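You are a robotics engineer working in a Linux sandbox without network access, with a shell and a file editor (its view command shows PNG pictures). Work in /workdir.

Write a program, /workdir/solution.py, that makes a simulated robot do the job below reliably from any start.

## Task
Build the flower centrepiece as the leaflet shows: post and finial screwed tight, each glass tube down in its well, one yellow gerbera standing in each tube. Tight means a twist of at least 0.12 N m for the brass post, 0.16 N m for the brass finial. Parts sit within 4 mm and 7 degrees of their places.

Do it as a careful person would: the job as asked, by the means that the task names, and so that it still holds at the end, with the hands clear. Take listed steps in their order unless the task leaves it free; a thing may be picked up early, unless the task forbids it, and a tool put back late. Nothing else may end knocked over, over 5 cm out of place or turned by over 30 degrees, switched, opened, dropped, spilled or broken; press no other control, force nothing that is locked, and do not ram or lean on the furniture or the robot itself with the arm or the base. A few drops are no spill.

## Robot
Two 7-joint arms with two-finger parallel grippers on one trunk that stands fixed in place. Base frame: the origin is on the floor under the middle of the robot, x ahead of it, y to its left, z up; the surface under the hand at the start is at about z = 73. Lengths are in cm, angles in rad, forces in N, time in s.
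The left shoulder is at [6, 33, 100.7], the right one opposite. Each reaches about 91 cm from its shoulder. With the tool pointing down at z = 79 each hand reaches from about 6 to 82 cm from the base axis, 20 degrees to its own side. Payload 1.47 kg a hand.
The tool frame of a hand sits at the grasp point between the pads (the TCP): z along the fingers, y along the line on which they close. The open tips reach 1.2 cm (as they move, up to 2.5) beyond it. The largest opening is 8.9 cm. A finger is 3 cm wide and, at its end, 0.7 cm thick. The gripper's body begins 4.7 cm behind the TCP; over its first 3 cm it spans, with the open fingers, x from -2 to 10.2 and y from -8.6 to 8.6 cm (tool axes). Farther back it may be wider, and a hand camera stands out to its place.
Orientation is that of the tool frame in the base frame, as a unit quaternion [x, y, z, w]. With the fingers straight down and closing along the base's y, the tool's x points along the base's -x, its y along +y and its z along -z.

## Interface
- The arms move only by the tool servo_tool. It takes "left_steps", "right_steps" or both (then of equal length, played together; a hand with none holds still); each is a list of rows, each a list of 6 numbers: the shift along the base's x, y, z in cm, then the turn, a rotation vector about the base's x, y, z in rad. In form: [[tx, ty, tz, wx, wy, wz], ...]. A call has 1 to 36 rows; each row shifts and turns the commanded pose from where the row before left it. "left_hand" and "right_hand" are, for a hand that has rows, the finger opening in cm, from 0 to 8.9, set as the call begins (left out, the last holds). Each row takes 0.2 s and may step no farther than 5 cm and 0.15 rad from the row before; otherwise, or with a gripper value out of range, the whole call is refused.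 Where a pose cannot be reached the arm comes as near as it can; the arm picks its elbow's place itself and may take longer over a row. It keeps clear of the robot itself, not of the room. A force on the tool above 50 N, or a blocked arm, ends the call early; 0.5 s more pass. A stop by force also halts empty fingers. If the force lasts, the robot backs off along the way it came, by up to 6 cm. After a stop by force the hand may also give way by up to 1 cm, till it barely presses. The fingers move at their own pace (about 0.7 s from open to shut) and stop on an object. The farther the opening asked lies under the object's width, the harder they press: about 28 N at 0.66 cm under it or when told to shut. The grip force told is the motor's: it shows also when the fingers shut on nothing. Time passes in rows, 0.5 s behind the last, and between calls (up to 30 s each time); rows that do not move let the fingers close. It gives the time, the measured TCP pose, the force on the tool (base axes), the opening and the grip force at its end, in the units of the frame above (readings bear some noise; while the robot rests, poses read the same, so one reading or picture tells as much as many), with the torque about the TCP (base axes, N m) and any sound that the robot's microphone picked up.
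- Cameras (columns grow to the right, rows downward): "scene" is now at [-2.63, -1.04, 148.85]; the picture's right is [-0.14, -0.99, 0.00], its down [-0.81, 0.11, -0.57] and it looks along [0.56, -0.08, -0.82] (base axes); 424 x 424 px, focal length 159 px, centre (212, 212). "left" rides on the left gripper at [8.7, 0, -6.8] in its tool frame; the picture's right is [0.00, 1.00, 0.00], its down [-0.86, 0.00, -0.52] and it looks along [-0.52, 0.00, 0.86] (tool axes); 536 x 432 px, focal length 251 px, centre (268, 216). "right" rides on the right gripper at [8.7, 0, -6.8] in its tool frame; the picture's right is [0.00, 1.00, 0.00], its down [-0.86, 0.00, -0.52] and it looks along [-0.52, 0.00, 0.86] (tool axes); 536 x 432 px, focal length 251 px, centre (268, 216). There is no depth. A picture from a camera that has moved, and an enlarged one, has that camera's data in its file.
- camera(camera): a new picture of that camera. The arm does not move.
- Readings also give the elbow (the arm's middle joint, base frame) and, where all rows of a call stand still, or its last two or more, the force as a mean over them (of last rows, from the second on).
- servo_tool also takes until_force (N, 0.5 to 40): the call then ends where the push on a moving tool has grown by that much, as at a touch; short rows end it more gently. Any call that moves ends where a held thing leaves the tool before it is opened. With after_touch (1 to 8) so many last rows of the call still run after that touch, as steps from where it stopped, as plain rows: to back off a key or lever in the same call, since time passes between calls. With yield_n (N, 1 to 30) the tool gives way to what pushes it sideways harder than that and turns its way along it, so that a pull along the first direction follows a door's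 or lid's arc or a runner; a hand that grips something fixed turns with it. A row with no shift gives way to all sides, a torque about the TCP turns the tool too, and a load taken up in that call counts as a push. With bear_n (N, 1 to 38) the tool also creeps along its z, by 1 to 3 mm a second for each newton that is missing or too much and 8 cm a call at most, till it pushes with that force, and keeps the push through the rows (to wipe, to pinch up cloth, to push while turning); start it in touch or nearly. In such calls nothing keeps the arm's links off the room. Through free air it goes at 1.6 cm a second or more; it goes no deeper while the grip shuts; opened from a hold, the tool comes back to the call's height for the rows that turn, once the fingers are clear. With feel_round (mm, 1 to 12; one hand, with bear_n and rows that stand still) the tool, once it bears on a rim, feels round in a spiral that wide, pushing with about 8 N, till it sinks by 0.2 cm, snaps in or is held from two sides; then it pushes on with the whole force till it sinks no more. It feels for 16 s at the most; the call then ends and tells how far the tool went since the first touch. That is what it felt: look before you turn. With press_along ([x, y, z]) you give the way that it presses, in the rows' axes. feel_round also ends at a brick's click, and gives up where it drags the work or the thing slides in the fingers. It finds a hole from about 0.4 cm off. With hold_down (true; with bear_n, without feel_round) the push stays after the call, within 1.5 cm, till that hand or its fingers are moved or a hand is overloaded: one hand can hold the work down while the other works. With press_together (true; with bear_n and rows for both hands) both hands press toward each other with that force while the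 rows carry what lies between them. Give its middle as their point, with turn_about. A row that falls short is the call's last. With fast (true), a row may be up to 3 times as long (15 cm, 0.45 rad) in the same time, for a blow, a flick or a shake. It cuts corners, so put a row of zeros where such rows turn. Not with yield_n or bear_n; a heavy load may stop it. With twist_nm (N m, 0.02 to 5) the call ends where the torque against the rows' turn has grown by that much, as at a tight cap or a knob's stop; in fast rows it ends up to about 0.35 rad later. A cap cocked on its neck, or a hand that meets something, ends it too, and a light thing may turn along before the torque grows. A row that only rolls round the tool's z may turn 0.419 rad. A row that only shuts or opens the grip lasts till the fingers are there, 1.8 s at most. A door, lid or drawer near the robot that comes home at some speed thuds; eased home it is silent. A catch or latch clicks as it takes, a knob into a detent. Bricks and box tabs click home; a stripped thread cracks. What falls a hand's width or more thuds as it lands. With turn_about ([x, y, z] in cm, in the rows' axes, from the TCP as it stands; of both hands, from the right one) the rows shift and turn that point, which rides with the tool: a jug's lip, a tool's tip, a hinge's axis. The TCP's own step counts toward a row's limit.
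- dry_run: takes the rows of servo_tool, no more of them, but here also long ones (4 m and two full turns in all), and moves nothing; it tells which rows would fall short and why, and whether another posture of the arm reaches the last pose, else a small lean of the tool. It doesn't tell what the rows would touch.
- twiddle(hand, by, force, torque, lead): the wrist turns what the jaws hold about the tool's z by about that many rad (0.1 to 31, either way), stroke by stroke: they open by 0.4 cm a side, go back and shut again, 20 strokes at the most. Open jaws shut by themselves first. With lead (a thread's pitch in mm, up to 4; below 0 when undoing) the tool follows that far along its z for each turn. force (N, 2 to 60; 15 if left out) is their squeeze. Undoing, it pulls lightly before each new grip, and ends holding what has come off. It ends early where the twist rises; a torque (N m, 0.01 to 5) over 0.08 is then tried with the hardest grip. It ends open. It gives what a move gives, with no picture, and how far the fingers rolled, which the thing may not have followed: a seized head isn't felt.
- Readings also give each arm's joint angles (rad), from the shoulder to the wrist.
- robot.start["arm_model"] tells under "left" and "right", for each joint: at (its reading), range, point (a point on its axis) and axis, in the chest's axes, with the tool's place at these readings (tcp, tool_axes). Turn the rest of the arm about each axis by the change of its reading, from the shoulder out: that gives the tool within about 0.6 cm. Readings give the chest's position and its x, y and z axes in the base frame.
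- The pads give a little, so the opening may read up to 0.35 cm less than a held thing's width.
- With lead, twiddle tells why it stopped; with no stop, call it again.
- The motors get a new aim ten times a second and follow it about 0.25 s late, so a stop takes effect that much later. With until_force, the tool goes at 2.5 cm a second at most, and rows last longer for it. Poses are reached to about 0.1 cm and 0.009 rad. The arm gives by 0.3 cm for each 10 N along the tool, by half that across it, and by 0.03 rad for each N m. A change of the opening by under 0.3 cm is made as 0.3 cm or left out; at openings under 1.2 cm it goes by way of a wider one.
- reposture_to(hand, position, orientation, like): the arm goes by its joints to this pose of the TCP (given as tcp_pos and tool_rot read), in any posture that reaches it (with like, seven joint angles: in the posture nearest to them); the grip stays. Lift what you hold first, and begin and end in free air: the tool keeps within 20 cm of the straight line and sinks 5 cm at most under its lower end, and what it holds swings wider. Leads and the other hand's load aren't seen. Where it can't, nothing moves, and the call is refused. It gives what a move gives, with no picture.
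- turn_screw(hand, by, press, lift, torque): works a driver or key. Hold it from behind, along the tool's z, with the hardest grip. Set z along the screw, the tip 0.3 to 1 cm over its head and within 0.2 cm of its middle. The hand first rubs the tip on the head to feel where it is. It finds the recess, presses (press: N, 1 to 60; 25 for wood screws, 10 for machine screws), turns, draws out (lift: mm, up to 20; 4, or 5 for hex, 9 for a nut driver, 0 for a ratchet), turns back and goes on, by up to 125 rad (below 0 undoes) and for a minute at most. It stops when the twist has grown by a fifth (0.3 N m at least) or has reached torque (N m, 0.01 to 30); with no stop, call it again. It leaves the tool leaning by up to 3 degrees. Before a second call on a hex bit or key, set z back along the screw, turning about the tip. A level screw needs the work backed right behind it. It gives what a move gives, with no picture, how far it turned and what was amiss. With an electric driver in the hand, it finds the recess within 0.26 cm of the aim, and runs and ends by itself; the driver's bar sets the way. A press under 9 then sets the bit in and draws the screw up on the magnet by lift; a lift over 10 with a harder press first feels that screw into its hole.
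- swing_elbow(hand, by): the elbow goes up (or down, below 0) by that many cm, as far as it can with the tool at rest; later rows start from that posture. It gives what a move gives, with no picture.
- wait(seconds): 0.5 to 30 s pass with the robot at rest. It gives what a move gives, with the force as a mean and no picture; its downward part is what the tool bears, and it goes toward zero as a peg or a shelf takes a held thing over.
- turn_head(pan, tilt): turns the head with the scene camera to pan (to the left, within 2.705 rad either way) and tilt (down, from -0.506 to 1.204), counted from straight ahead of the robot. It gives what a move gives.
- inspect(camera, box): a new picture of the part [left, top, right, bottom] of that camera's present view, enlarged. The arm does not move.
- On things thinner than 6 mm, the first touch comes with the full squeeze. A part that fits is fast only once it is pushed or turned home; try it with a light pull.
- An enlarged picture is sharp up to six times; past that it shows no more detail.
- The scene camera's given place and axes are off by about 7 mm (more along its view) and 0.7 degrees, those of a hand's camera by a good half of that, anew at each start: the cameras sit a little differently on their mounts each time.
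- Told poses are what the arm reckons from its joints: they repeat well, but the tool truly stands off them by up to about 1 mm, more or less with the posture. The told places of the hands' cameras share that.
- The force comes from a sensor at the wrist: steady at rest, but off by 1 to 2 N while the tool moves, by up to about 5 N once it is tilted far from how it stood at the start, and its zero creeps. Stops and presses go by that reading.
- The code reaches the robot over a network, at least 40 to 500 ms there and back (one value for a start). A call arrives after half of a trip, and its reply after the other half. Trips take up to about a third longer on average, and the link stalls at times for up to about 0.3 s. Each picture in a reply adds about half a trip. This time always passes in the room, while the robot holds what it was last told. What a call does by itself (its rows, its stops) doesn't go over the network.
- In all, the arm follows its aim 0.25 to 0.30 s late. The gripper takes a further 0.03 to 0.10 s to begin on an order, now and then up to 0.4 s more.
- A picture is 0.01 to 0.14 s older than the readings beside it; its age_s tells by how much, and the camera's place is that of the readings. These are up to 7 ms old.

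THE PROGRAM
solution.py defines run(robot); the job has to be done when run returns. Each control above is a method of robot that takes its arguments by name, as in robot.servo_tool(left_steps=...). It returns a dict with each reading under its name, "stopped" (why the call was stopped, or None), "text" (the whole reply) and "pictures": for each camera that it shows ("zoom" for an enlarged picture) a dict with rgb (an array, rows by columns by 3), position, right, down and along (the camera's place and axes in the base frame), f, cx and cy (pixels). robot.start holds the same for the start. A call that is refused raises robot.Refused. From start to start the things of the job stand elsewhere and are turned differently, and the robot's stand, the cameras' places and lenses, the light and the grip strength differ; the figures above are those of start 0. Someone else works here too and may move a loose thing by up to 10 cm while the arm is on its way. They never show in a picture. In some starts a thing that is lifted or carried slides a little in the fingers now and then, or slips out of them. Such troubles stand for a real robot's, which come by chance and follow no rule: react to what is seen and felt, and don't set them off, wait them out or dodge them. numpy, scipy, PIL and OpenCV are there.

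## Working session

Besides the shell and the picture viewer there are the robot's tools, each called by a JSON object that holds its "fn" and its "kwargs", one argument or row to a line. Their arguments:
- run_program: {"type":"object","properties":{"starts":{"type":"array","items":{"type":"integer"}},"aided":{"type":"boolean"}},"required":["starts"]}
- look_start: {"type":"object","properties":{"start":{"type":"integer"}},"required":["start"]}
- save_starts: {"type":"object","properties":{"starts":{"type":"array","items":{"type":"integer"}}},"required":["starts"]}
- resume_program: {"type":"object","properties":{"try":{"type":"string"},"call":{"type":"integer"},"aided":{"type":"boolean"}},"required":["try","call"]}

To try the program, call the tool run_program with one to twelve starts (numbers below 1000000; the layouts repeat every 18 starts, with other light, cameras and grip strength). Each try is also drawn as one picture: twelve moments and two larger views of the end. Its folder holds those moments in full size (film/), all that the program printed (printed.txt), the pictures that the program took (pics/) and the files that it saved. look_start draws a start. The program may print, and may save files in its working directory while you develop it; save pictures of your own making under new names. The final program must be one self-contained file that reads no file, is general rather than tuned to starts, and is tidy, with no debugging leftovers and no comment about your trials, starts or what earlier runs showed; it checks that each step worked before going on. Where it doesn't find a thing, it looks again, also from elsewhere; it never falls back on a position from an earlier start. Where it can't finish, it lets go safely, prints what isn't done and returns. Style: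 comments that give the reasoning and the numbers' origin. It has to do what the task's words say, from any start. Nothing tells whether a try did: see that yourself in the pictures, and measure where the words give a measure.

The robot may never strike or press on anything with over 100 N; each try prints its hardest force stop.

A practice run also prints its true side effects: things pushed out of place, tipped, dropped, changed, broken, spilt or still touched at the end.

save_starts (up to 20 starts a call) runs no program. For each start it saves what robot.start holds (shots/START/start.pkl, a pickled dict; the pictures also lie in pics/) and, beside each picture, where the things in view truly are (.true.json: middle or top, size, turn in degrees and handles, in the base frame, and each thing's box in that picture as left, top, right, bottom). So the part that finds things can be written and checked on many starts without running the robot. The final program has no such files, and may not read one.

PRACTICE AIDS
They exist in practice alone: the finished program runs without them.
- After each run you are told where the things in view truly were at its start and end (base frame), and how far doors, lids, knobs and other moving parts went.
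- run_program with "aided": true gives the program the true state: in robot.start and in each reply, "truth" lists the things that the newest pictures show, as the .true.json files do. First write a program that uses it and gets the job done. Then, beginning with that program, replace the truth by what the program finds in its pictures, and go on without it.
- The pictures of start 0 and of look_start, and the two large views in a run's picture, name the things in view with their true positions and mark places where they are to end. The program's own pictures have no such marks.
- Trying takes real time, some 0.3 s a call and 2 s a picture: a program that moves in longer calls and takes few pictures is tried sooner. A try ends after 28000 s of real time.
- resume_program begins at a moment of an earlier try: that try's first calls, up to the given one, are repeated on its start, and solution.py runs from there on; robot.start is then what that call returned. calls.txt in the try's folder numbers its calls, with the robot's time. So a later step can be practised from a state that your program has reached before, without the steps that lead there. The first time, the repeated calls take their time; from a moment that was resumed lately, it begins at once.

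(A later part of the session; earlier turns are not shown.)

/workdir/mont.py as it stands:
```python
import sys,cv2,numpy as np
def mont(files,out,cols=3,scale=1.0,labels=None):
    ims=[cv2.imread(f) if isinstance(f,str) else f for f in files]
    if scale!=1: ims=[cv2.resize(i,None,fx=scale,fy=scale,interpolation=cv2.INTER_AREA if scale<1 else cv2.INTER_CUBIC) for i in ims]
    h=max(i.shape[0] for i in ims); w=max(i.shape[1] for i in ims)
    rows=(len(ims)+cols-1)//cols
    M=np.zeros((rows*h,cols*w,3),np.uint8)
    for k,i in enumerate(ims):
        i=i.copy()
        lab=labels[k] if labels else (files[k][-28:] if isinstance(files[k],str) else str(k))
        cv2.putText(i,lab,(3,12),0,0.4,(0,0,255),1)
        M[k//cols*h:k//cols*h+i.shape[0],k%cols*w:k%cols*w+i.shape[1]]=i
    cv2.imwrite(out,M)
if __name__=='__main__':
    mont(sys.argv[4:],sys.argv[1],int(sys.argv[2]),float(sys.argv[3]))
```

View /workdir/view/a.png

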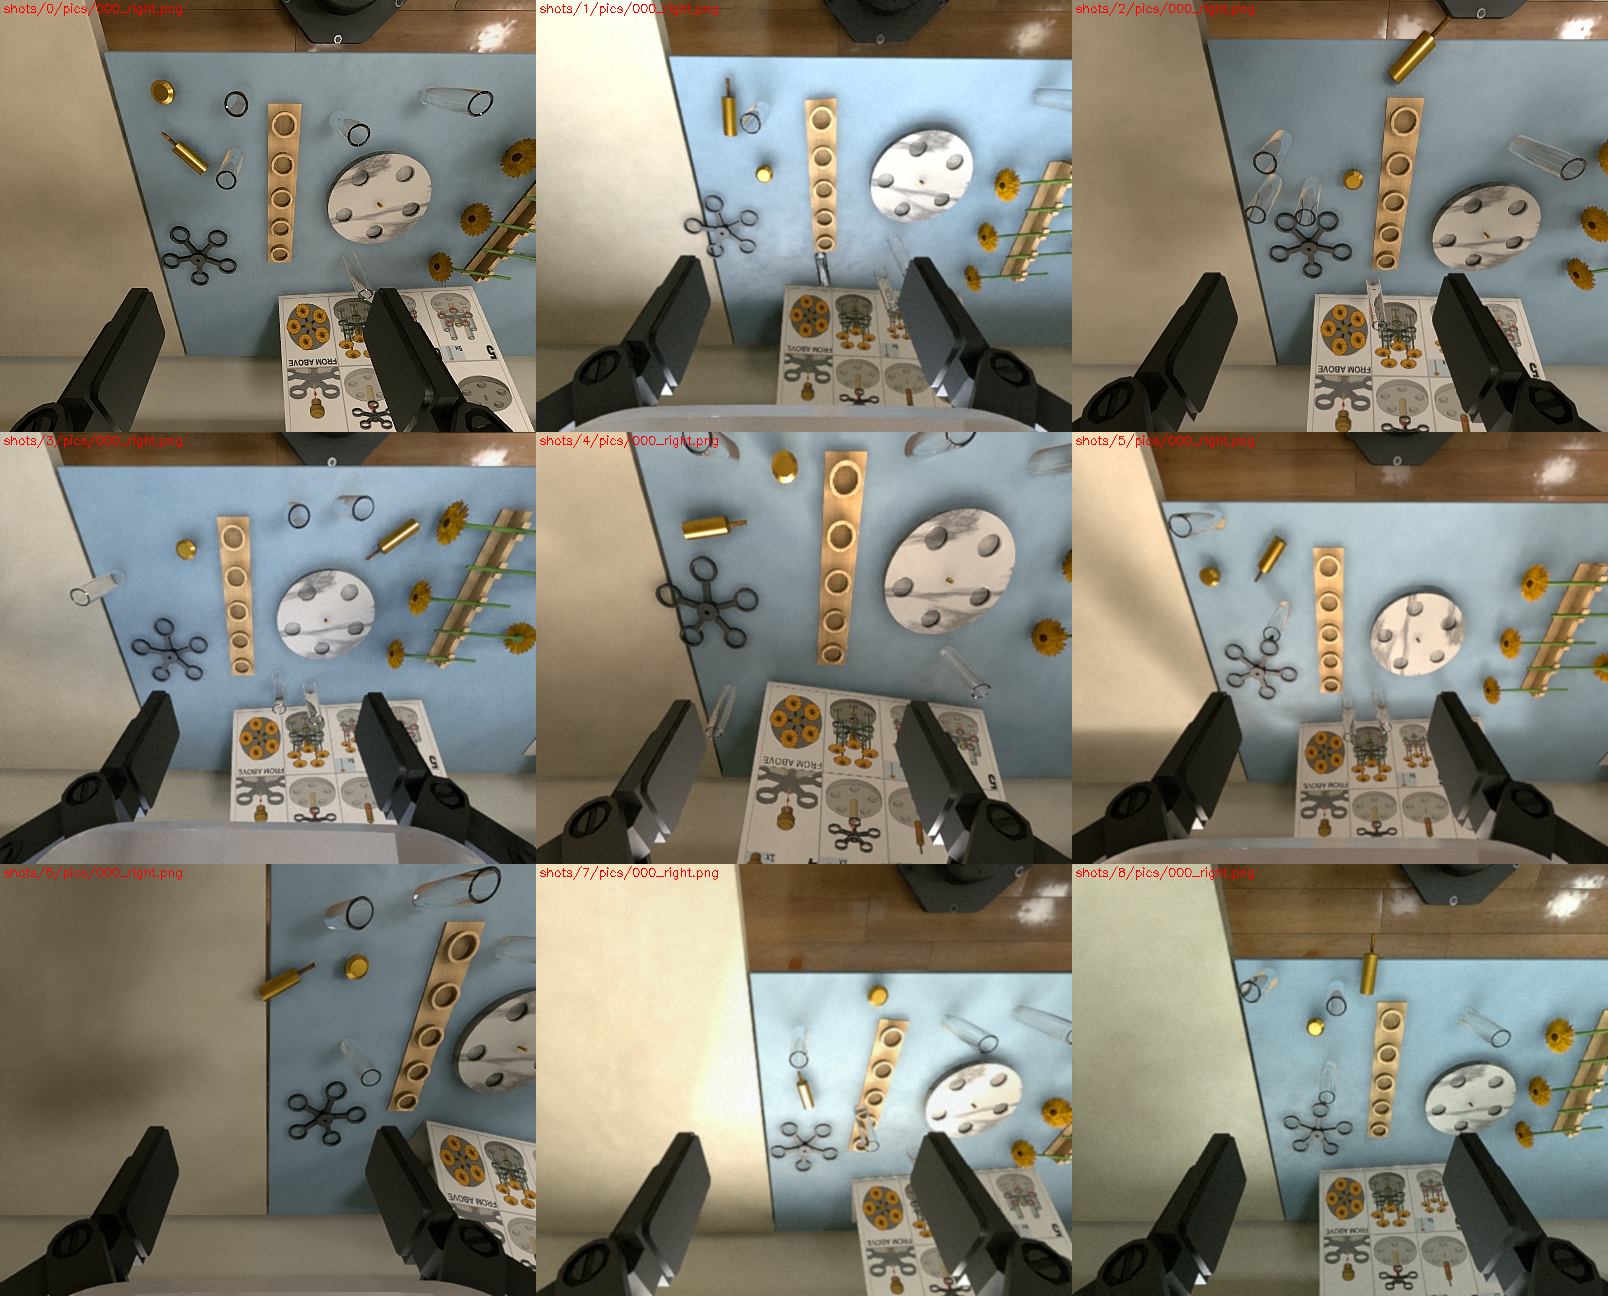

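View /workdir/view/b.png

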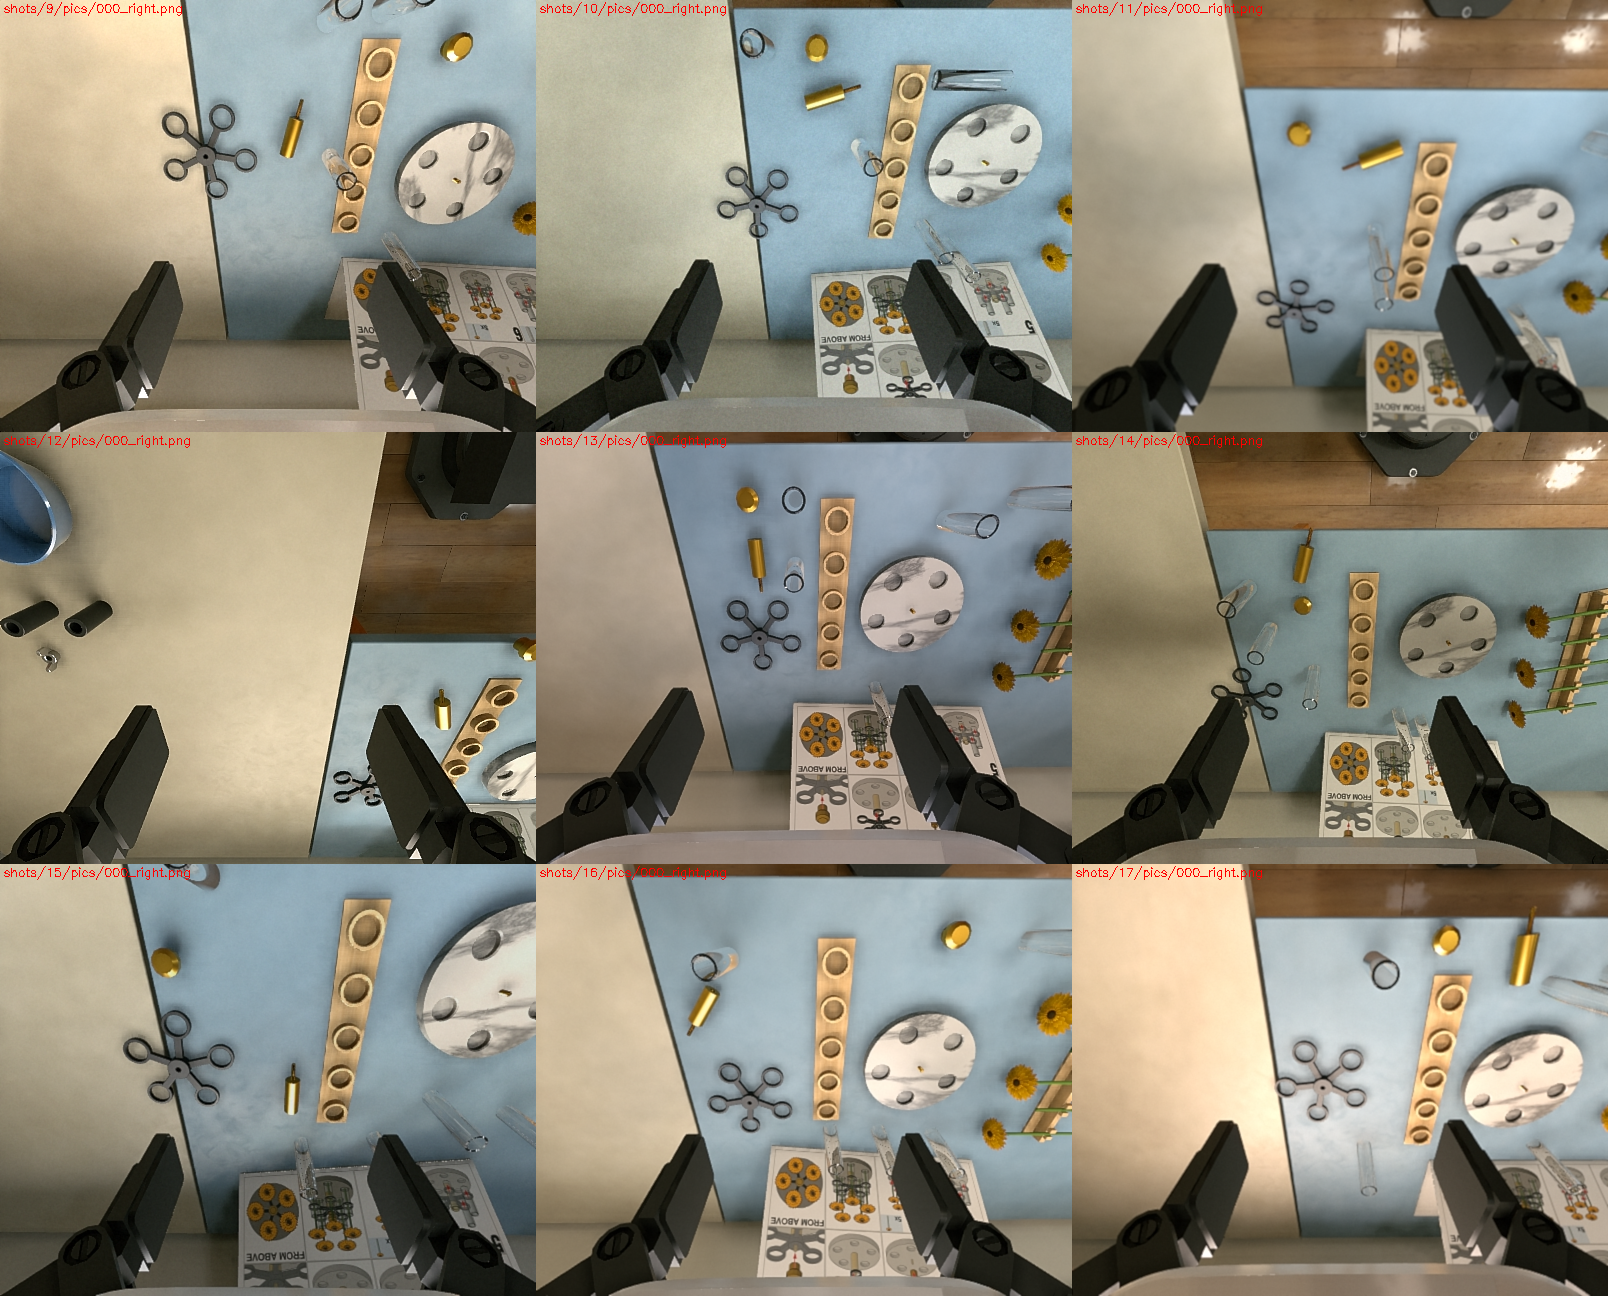

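View /workdir/view/c.png

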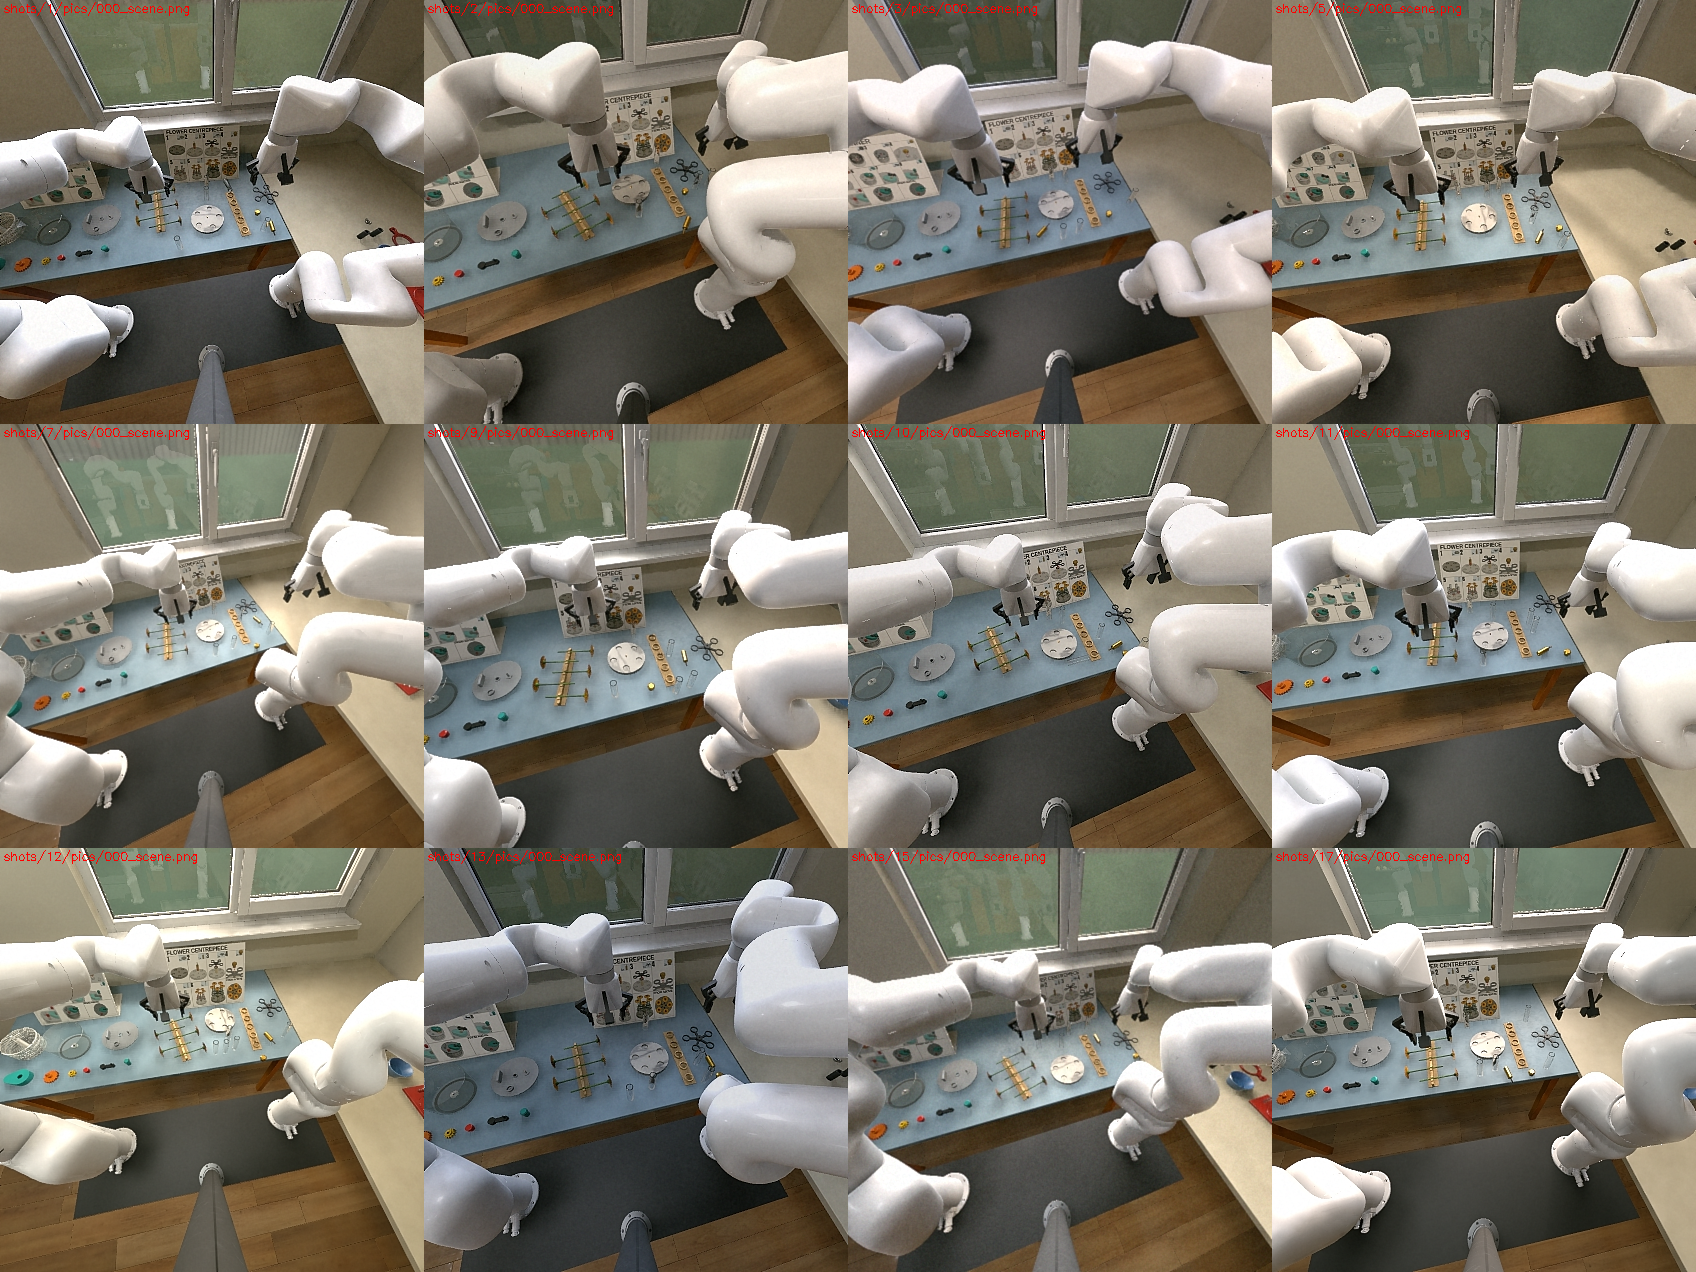

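```bash
cd /workdir; cat > solution.py <<'E'
import numpy as np, json
from scipy.spatial.transform import Rotation as Rot
def run(robot):
    st=dict(robot.start)
    print(json.dumps(st.get('truth'))[:1500])
    def pose(h): return np.array(st[h+'_tcp_pos']),Rot.from_quat(st[h+'_tool_rot'])
    def go(h,p,R=None,**kw):
        p0,R0=pose(h)
        if R is None:R=R0
        w=(R*R0.inv()).as_rotvec(); d=np.array(p)-p0
        n=int(max(1,np.ceil(np.linalg.norm(d)/4),np.ceil(np.linalg.norm(w)/0.13)))
        r=robot.servo_tool(**{h+'_steps':[list(d/n)+list(w/n)]*n},**kw)
        st.update(r); print(r['text']); print(list(r.keys()), list(r['pictures'].keys())); return r
    D=Rot.from_quat([0,1,0,0])
    go('left',[35,35,105],D)
    go('right',[48,-10,100],Rot.from_rotvec([0,-0.6,0])*D)
    r=robot.camera(camera='right'); print(r['text'])
    r=robot.inspect(camera='right',box=[100,60,436,330]); print(r['text']); print({k:(v if k!='rgb' else v.shape) for k,v in r['pictures']['zoom'].items()})
    go('right',[49,-6.4,88],D)
    r=robot.inspect(camera='right',box=[168,100,368,260]); print({k:(v if k!='rgb' else v.shape) for k,v in r['pictures']['zoom'].items()})
    go('right',[49,-6.4,95],D)
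    go('right',[58,-39,88],D)
    r=robot.inspect(camera='right',box=[168,100,368,260])
    go('right',[38,-38,88],D)
    r=robot.inspect(camera='right',box=[168,100,368,260])
    go('right',[38,-38,100],D)
    go('left',[48,20,90],D)
    r=robot.inspect(camera='scene',box=[130,120,290,250])
E
```

```text
(no output)
```

{"fn": "run_program", "kwargs": {
  "starts": [0],
  "aided": true
}}

```text
start 0: the program ran to its end; ended at 20 s after 14 calls; force stops 0; side effects: none; picture: runs/003_start0/film.png
truly, at the start (base frame, cm): marble foot middle [49.5, -6.4, 74.5], turned 6.0 degrees; five-ring tube holder middle [61.9, -39.1, 73.8], turned -151.0 degrees; glass flower tube middle [42.0, -30.4, 78.0], turned -15.0 degrees; glass flower tube middle [36.4, -14.8, 78.0], turned -39.0 degrees; glass flower tube middle [33.1, -2.3, 78.0], turned 4.0 degrees; glass flower tube middle [33.2, -28.6, 78.0], turned -178.0 degrees; glass flower tube middle [62.5, -8.7, 78.0], turned 22.0 degrees; yellow silk gerbera middle [42.8, 19.8, 75.9], turned -86.0 degrees; yellow silk gerbera middle [49.4, 24.5, 75.9], turned 94.0 degrees; yellow silk gerbera middle [53.6, 17.5, 75.9], turned -86.0 degrees; yellow silk gerbera middle [60.1, 22.3, 75.9], turned 94.0 degrees; yellow silk gerbera middle [64.3, 15.3, 75.9], turned -86.0 degrees; brass post middle [41.1, -38.1, 74.1], turned -136.0 degrees; brass finial middle [32.7, -39.3, 74.4], turned 166.0 degrees; wooden flower rest middle [54.2, 20.5, 74.6], turned -102.0 degrees; wooden tube stand middle [49.0, -22.8, 73.8], turned -90.0 degrees
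truly, at the end (base frame, cm): marble foot middle [49.5, -6.4, 74.5], turned 6.0 degrees; five-ring tube holder middle [61.9, -39.1, 73.8], turned -151.0 degrees; glass flower tube middle [42.0, -30.4, 78.0], turned -15.0 degrees; glass flower tube middle [36.4, -14.8, 78.0], turned -39.0 degrees; glass flower tube middle [33.1, -2.3, 78.0], turned 4.0 degrees; glass flower tube middle [33.2, -28.6, 78.0], turned -178.0 degrees; glass flower tube middle [62.5, -8.7, 78.0], turned 22.0 degrees; yellow silk gerbera middle [42.8, 19.8, 75.9], turned -86.0 degrees; yellow silk gerbera middle [49.4, 24.5, 75.9], turned 94.0 degrees; yellow silk gerbera middle [53.6, 17.5, 75.9], turned -86.0 degrees; yellow silk gerbera middle [60.1, 22.3, 75.9], turned 94.0 degrees; yellow silk gerbera middle [64.3, 15.3, 75.9], turned -86.0 degrees; brass post middle [41.1, -38.1, 74.1], turned -136.0 degrees; brass finial middle [32.7, -39.3, 74.4], turned 166.0 degrees; wooden flower rest middle [54.2, 20.5, 74.6], turned -102.0 degrees; crank knob middle [37.5, 42.0, 74.7], turned -90.0 degrees
lt', 'truth', 'pictures'] []
time: 16.9
left_tcp_pos: [34.99, 34.91, 105.02]
left_tool_rot: [-0.001, 1.0, 0.0, 0.0]
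left_force: [-0.4, -0.6, 0.4]
left_torque: [0.11, -0.04, 0.0]
left_finger_gap: 8.87
left_finger_force: 0.0
left_joint angles: [0.232, -0.67, -0.215, 2.37, -0.134, 1.433, -3.06]
left_elbow: [-7.49, 37.41, 126.92]
right_tcp_pos: [37.93, -37.96, 99.95]
right_tool_rot: [-0.002, 1.0, 0.002, 0.0]
right_force: [0.2, 0.0, 0.0]
right_torque: [0.0, 0.03, -0.01]
right_finger_gap: 8.87
right_finger_force: 0.0
right_joint angles: [-2.307, 0.784, 2.381, 2.403, -0.513, 1.388, -2.803]
right_elbow: [-3.41, -48.7, 124.22]
right joints allow a turn about the tool's z of: [6.109, -1.047]
chest position: [-0.01, -0.01, 100.7]
chest axes: [[1.0, 0.0, 0.0], [0.0, 1.0, 0.0], [0.0, 0.0, 1.0]]
head pan, tilt: [-0.136, 0.965]
['stopped', 'text', 'time', 'left_tcp_pos', 'left_tool_rot', 'left_force', 'left_torque', 'left_finger_gap', 'left_finger_force', 'left_joint angles', 'left_elbow', 'right_tcp_pos', 'right_tool_rot', 'right_force', 'right_torque', 'right_finger_gap', 'right_finger_force', 'right_joint angles', 'right_elbow', "right joints allow a turn about the tool's z of", 'chest position', 'chest axes', 'head pan, tilt', 'truth', 'pictures'] []
time: 19.0
left_tcp_pos: [48.0, 20.06, 89.94]
left_tool_rot: [-0.001, 1.0, 0.001, -0.002]
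left_force: [-0.4, -0.2, 0.6]
left_torque: [0.02, -0.06, 0.0]
left_finger_gap: 8.87
left_finger_force: 0.1
left_joint angles: [0.464, -0.012, -0.166, 2.26, -0.003, 0.897, -2.838]
left_elbow: [10.7, 31.58, 130.1]
right_tcp_pos: [37.95, -37.95, 99.97]
right_tool_rot: [-0.002, 1.0, 0.002, -0.001]
right_force: [0.1, 0.0, 0.1]
right_torque: [0.0, 0.03, -0.01]
right_finger_gap: 8.87
right_finger_force: 0.1
right_joint angles: [-2.306, 0.782, 2.381, 2.402, -0.513, 1.389, -2.801]
right_elbow: [-3.3, -48.7, 124.21]
left joints allow a turn about the tool's z of: [0.175, -5.76]
chest position: [-0.01, -0.02, 100.7]
chest axes: [[1.0, 0.0, 0.0], [0.0, 1.0, 0.0001], [0.0, -0.0001, 1.0]]
head pan, tilt: [-0.136, 0.965]
['stopped', 'text', 'time', 'left_tcp_pos', 'left_tool_rot', 'left_force', 'left_torque', 'left_finger_gap', 'left_finger_force', 'left_joint angles', 'left_elbow', 'right_tcp_pos', 'right_tool_rot', 'right_force', 'right_torque', 'right_finger_gap', 'right_finger_force', 'right_joint angles', 'right_elbow', "left joints allow a turn about the tool's z of", 'chest position', 'chest axes', 'head pan, tilt', 'truth', 'pictures'] []
```

```bash
cd /workdir/runs/003_start0; ls -R . | head -60; cat calls.txt; head -c 5000 printed.txt; grep -n "'f'" printed.txt
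```

```text
.:
calls.txt
film
film.png
pics
printed.txt
solution.py

./film:
00_0s.png
01_0s.png
02_7s.png
03_7s.png
04_7s.png
05_12s.png
06_12s.png
07_17s.png
08_17s.png
09_17s.png
10_20s.png
11_20s.png

./pics:
000_left.json
000_left.png
000_right.json
000_right.png
000_scene.json
000_scene.png
003_right.json
003_right.png
004_zoom.json
004_zoom.png
007_zoom.json
007_zoom.png
011_zoom.json
011_zoom.png
013_zoom.json
013_zoom.png
017_zoom.json
017_zoom.png
1 2.3 s servo_tool
2 4.1 s servo_tool
3 4.3 s camera
4 4.7 s inspect
5 6.7 s servo_tool
6 7.0 s inspect
7 8.3 s servo_tool
8 11.8 s servo_tool
9 12.0 s inspect
10 14.9 s servo_tool
11 15.2 s inspect
12 16.9 s servo_tool
13 19.0 s servo_tool
14 19.3 s inspect
[{"name": "marble foot", "centre": [49.5, -6.4, 74.5], "size": [17.0, 17.0, 3.1], "yaw": 6.0, "tilt": 0, "foot_top_z": [73.0, 76.1]}, {"name": "five-ring tube holder", "centre": [61.9, -39.1, 73.8], "size": [14.5, 15.0, 1.6], "yaw": -151.0, "tilt": 0, "foot_top_z": [73.0, 74.6]}, {"name": "glass flower tube", "centre": [42.0, -30.4, 78.0], "size": [2.6, 2.6, 10.0], "yaw": -15.0, "tilt": 0, "foot_top_z": [73.0, 83.0]}, {"name": "glass flower tube", "centre": [36.4, -14.8, 78.0], "size": [2.6, 2.6, 10.0], "yaw": -39.0, "tilt": 0, "foot_top_z": [73.0, 83.0]}, {"name": "glass flower tube", "centre": [33.1, -2.3, 78.0], "size": [2.6, 2.6, 10.0], "yaw": 4.0, "tilt": 0, "foot_top_z": [73.0, 83.0]}, {"name": "glass flower tube", "centre": [33.2, -28.6, 78.0], "size": [2.6, 2.6, 10.0], "yaw": -178.0, "tilt": 0, "foot_top_z": [73.0, 83.0]}, {"name": "glass flower tube", "centre": [62.5, -8.7, 78.0], "size": [2.6, 2.6, 10.0], "yaw": 22.0, "tilt": 0, "foot_top_z": [73.0, 83.0]}, {"name": "yellow silk gerbera", "centre": [42.8, 19.8, 75.9], "size": [5.7, 6.0, 16.4], "yaw": -86.0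, "tilt": 90, "foot_top_z": [73.0, 78.7]}, {"name": "yellow silk gerbera", "centre": [49.4, 24.5, 75.9], "size": [5.7, 6.0, 16.4], "yaw": 94.0, "tilt": 90, "foot_top_z": [73.0, 78.7]}, {"name": "yellow silk gerbera", "centre": [53.6, 17.5, 75.9], "size": [5.7, 6.0, 16.4], "yaw": -86.0, "tilt": 90, "foot_top_z": [73.0, 78.7]}, {"name": "yellow silk gerbera", "centre": [60.1, 22.3, 75.9], "size": [5.7, 6.0, 16.4], "y
time: 2.3
left_tcp_pos: [34.89, 34.91, 104.96]
left_tool_rot: [0.0, 1.0, -0.002, 0.0]
left_force: [-0.1, 0.0, 0.2]
left_torque: [0.01, -0.01, 0.0]
left_finger_gap: 8.87
left_finger_force: 0.1
left_joint angles: [0.234, -0.674, -0.218, 2.374, -0.133, 1.431, -3.061]
left_elbow: [-7.59, 37.42, 126.81]
right_tcp_pos: [38.7, -25.43, 106.46]
right_tool_rot: [0.0, 1.0, 0.0, 0.0]
right_force: [0.1, 0.0, 0.2]
right_torque: [0.0, 0.02, -0.02]
right_finger_gap: 8.87
right_finger_force: 0.1
right_joint angles: [1.285, -0.74, -0.731, 2.192, -0.466, 1.548, -2.431]
right_elbow: [4.6, -50.22, 124.99]
left joints allow a turn about the tool's z of: [1.396, -6.283]
chest position: [-0.01, -0.01, 100.7]
chest axes: [[1.0, 0.0, -0.0001], [0.0, 1.0, 0.0], [0.0001, 0.0, 1.0]]
head pan, tilt: [-0.136, 0.965]
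['stopped', 'text', 'time', 'left_tcp_pos', 'left_tool_rot', 'left_force', 'left_torque', 'left_finger_gap', 'left_finger_force', 'left_joint angles', 'left_elbow', 'right_tcp_pos', 'right_tool_rot', 'right_force', 'right_torque', 'right_finger_gap', 'right_finger_force', 'right_joint angles', 'right_elbow', "left joints allow a turn about the tool's z of", 'chest position', 'chest axes', 'head pan, tilt', 'truth', 'pictures'] []
time: 4.1
left_tcp_pos: [34.98, 34.89, 105.01]
left_tool_rot: [-0.001, 1.0, 0.0, 0.0]
left_force: [-0.1, -0.3, 0.1]
left_torque: [0.05, -0.01, 0.01]
left_finger_gap: 8.87
left_finger_force: 0.0
left_joint angles: [0.232, -0.67, -0.215, 2.37, -0.134, 1.431, -3.06]
left_elbow: [-7.5, 37.29, 126.81]
right_tcp_pos: [48.0, -10.02, 100.03]
right_tool_rot: [0.001, 0.957, -0.002, 0.291]
right_force: [-0.1, -0.4, 0.7]
right_torque: [0.08, 0.04, 0.01]
right_finger_gap: 8.87
right_finger_force: 0.0
right_joint angles: [1.311, -0.353, -0.663, 2.388, -0.901, 0.728, -1.909]
right_elbow: [7.49, -39.79, 129.6]
right joints allow a turn about the tool's z of: [5.236, -1.222]
chest position: [-0.01, -0.01, 100.7]
chest axes: [[1.0, 0.0, 0.0], [0.0, 1.0, 0.0], [0.0, 0.0, 1.0]]
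head pan, tilt: [-0.136, 0.965]
['stopped', 'text', 'time', 'left_tcp_pos', 'left_tool_rot', 'left_force', 'left_torque', 'left_finger_gap', 'left_finger_force', 'left_joint angles', 'left_elbow', 'right_tcp_pos', 'right_tool_rot', 'right_force', 'right_torque', 'right_finger_gap', 'right_finger_force', 'right_joint angles', 'right_elbow', "right joints allow a turn about the tool's z of", 'chest position', 'chest axes', 'head pan, tilt', 'truth', 'pictures'] []
taken
1.60 times; it has an f, cx and cy of its own
{'position': array([ 36.9 ,  -9.98, 100.69]), 'right': array([ 8.e-04,  1.e+00, -1.e-04]), 'down': array([ 4.194e-01, -3.000e-04,  9.078e-01]), 'along': array([ 9.078e-01, -8.000e-04, -4.194e-01]), 'f': 400.9, 'cx': 268.0, 'cy': 249.5, 'age_s': 0.131, 'rgb': (432, 536, 3)}
time: 6.7
left_tcp_pos: [34.97, 34.91, 105.01]
left_tool_rot: [-0.001, 1.0, 0.0, 0.0]
left_force: [-0.2, -0.5, -0.2]
left_torque: [0.08, -0.03, 0.0]
left_finger_gap: 8.87
left_finger_force: 0.0
left_joint angles: [0.232, -0.67, -0.215, 2.37, -0.134, 1.431, -3.06]
left_elbow: [-7.5, 37.42, 126.8]
right_tcp_pos: [48.96, -6.36, 87.96]
right_tool_rot: [0.0, 1.0, 0.004, 0.004]
right_force: [0.0, 0.0, 0.0]
right_torque: [0.01, 0.01, -0.01]
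right_finger_gap: 8.87
right_finger_force: 0.1
right_joint angles: [1.318, 0.302, -0.812, 2.037, 0.281, 0.904, -2.787]
right_elbow: [12.7, -22.19, 127.6]
right joints allow a turn about the tool's z of: [6.283, -0.349]
chest position: [-0.01, -0.01, 100.7]
chest axes:48:{'position': array([ 36.9 ,  -9.98, 100.69]), 'right': array([ 8.e-04,  1.e+00, -1.e-04]), 'down': array([ 4.194e-01, -3.000e-04,  9.078e-01]), 'along': array([ 9.078e-01, -8.000e-04, -4.194e-01]), 'f': 400.9, 'cx': 268.0, 'cy': 249.5, 'age_s': 0.131, 'rgb': (432, 536, 3)}
71:{'position': array([40.14, -6.43, 94.59]), 'right': array([-0.    ,  1.    ,  0.0078]), 'down': array([ 0.8521, -0.0041,  0.5235]), 'along': array([ 0.5235,  0.0067, -0.8521]), 'f': 673.5, 'cx': 268.0, 'cy': 312.5, 'age_s': 0.109, 'rgb': (432, 536, 3)}
```

```bash
cd /workdir; python3 - <<'E'
import cv2
from mont import mont
p='runs/003_start0/pics/'
a=cv2.imread(p+'003_right.png')[::-1,::-1]; b=cv2.imread(p+'004_zoom.png')[::-1,::-1]
mont([a.copy(),b.copy()]+[p+x for x in['007_zoom.png','011_zoom.png','013_zoom.png','017_zoom.png']],'view/a.png',3)
E
```

```text
(no output)
```

View /workdir/view/a.png

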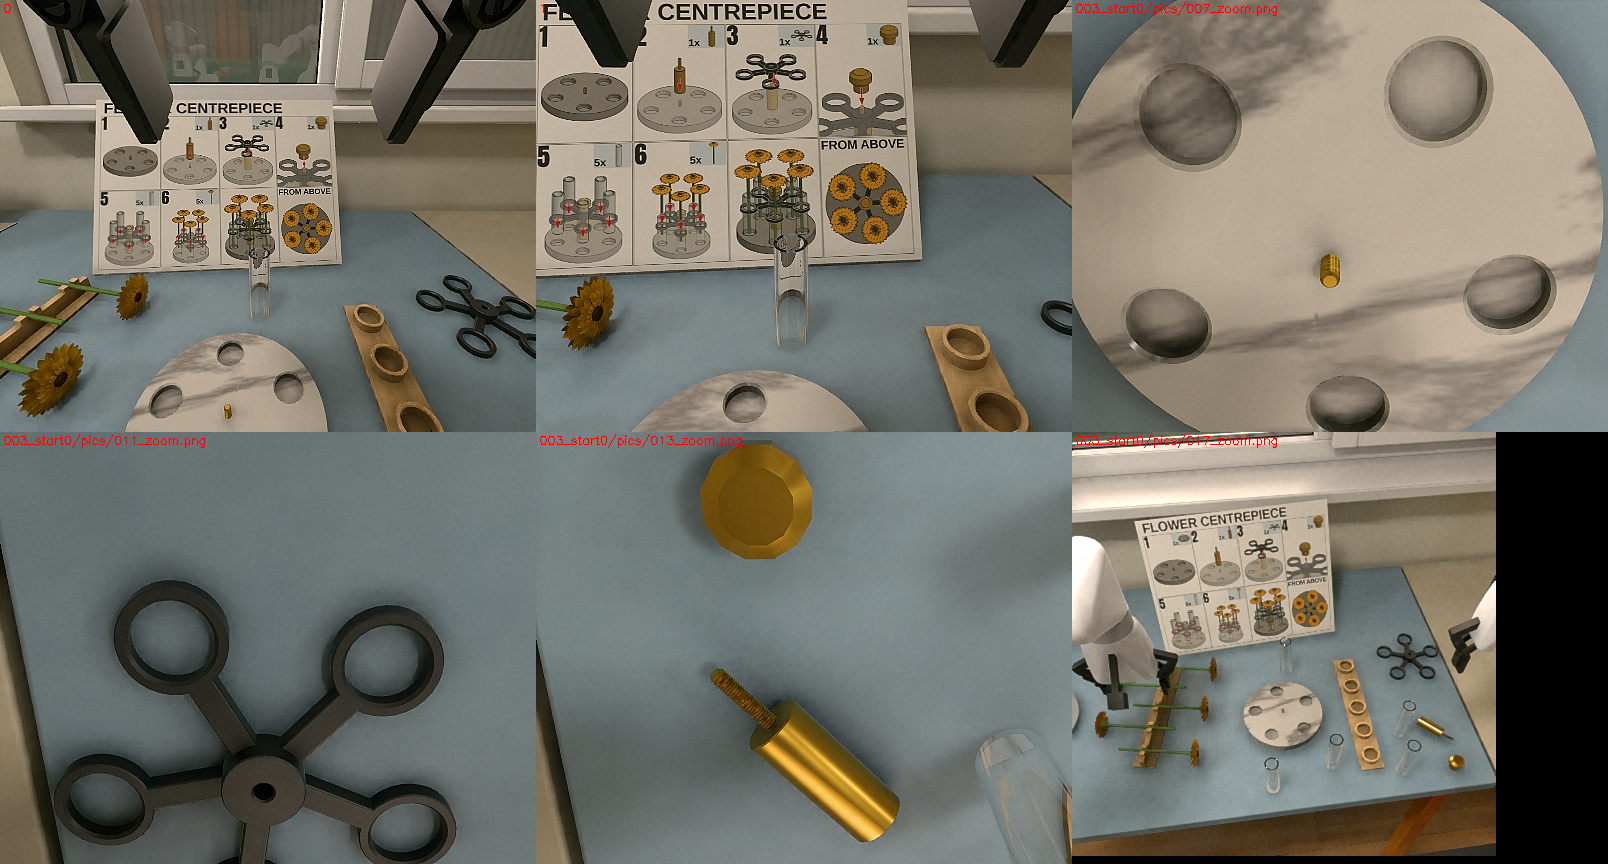

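```bash
cd /workdir; python3 - <<'E'
import pickle,numpy as np
from scipy.spatial.transform import Rotation as Rot
np.set_printoptions(precision=3,suppress=True,linewidth=200)
for s in range(18):
    d=pickle.load(open(f'shots/{s}/start.pkl','rb'))
    o=[]
    for h in['left','right']:
        R=Rot.from_quat(d[h+'_tool_rot']).as_matrix();p=np.array(d[h+'_tcp_pos']);c=d['pictures'][h]
        o+=[R.T@(c['position']-p),R.T@c['along'],R.T@c['right']]
    print(s,*o[:2],*o[3:],np.array(d['right_joint angles']))
E
pip list 2>/dev/null | head -50; which gcc g++ cc
```

```text
0 [ 8.644 -0.053 -6.803] [-0.517 -0.     0.856] [ 8.77  0.01 -6.7 ] [-0.516  0.001  0.857] [0.001 1.    0.   ] [ 1.283 -0.74  -0.73   2.192 -0.466  1.55  -2.431]
1 [ 8.694 -0.016 -6.833] [-0.518  0.     0.855] [ 8.64   0.037 -6.73 ] [-0.518  0.001  0.855] [ 0.001  1.    -0.   ] [ 1.269 -0.829 -0.695  2.19  -0.496  1.641 -2.423]
2 [ 8.65  0.01 -6.77] [-0.516  0.001  0.856] [ 8.65  -0.089 -6.71 ] [-0.516 -0.     0.857] [-0.001  1.    -0.   ] [-1.375 -0.421  0.881  2.121  0.333  1.314  2.513]
3 [ 8.68  0.03 -6.82] [-0.517  0.002  0.856] [ 8.54  0.06 -6.63] [-0.518  0.002  0.856] [ 0.     1.    -0.002] [ 1.375 -0.63  -0.775  2.086 -0.424  1.539 -2.421]
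4 [ 8.7   -0.024 -6.81 ] [-0.518 -0.003  0.855] [ 8.683  0.077 -6.723] [-0.518 -0.002  0.855] [-0.002  1.     0.001] [ 1.206 -0.463 -1.     2.082 -0.394  1.34  -2.791]
5 [ 8.61 -0.07 -6.79] [-0.517  0.002  0.856] [ 8.77 -0.05 -6.69] [-0.516  0.002  0.856] [ 0.002  1.    -0.   ] [ 1.4   -0.595 -0.791  2.063 -0.41   1.527 -2.421]
6 [ 8.66  -0.019 -6.81 ] [-0.517 -0.001  0.856] [ 8.73  0.06 -6.7 ] [-0.517  0.     0.856] [-0.001  1.    -0.001] [-1.398 -0.445  0.869  2.121  0.346  1.335  2.477]
7 [ 8.59  -0.043 -6.8  ] [-0.516 -0.001  0.856] [ 8.737  0.01  -6.677] [-0.516  0.     0.856] [-0.001  1.    -0.001] [-0.915 -0.408  0.244  2.147  0.099  1.393  2.436]
8 [ 8.7   0.03 -6.8 ] [-0.517  0.     0.856] [ 8.55  0.04 -6.74] [-0.516 -0.001  0.856] [0.001 1.    0.001] [-1.086 -0.675  0.574  2.196  0.347  1.539  2.513]
9 [ 8.71 -0.02 -6.81] [-0.516  0.003  0.856] [ 8.63  0.06 -6.7 ] [-0.517  0.003  0.856] [ 0.001  1.    -0.003] [-1.152 -0.377  0.792  2.061  0.271  1.36   2.688]
10 [ 8.7   -0.013 -6.81 ] [-0.518 -0.001  0.855] [ 8.6   0.09 -6.71] [-0.518 -0.001  0.855] [-0.001  1.     0.   ] [-1.131 -0.358  0.632  2.042  0.211  1.396  2.574]
11 [ 8.594  0.02  -6.773] [-0.517 -0.001  0.856] [ 8.617 -0.123 -6.737] [-0.517 -0.002  0.856] [-0.001  1.     0.001] [-1.03  -0.419  0.723  2.255  0.288  1.222  2.688]
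12 [ 8.64 -0.05 -6.8 ] [-0.516  0.     0.856] [ 8.73   0.029 -6.69 ] [-0.516  0.002  0.856] [ 0.     1.    -0.002] [-1.381 -0.241  0.262  2.269  0.068  1.105  1.986]
13 [ 8.634  0.06  -6.773] [-0.519  0.     0.855] [ 8.58 -0.08 -6.7 ] [-0.519  0.     0.855] [0.001 1.    0.001] [-1.011 -0.705  0.583  2.227  0.365  1.534  2.583]
14 [ 8.69  0.05 -6.81] [-0.516 -0.001  0.856] [ 8.59  0.06 -6.68] [-0.517 -0.001  0.856] [0.001 1.    0.001] [ 1.269 -0.796 -0.71   2.203 -0.485  1.595 -2.426]
15 [ 8.67 -0.04 -6.82] [-0.517 -0.     0.856] [ 8.673  0.092 -6.713] [-0.517 -0.001  0.856] [0.001 1.    0.001] [-1.126 -0.208  0.728  2.166  0.15   1.136  2.663]
16 [ 8.72 -0.02 -6.81] [-0.517 -0.001  0.856] [ 8.65   0.099 -6.69 ] [-0.518 -0.002  0.855] [0.001 1.    0.002] [-1.14  -0.693  0.883  2.215  0.524  1.433  2.676]
17 [ 8.65  0.04 -6.8 ] [-0.518  0.     0.855] [ 8.58  -0.033 -6.72 ] [-0.517  0.     0.856] [-0.001  1.    -0.001] [-1.079 -0.244  0.789  2.117  0.185  1.206  2.768]which: no gcc in (/usr/local/sbin:/usr/local/bin:/usr/sbin:/usr/bin:/sbin:/bin)
which: no g++ in (/usr/local/sbin:/usr/local/bin:/usr/sbin:/usr/bin:/sbin:/bin)
which: no cc in (/usr/local/sbin:/usr/local/bin:/usr/sbin:/usr/bin:/sbin:/bin)
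```

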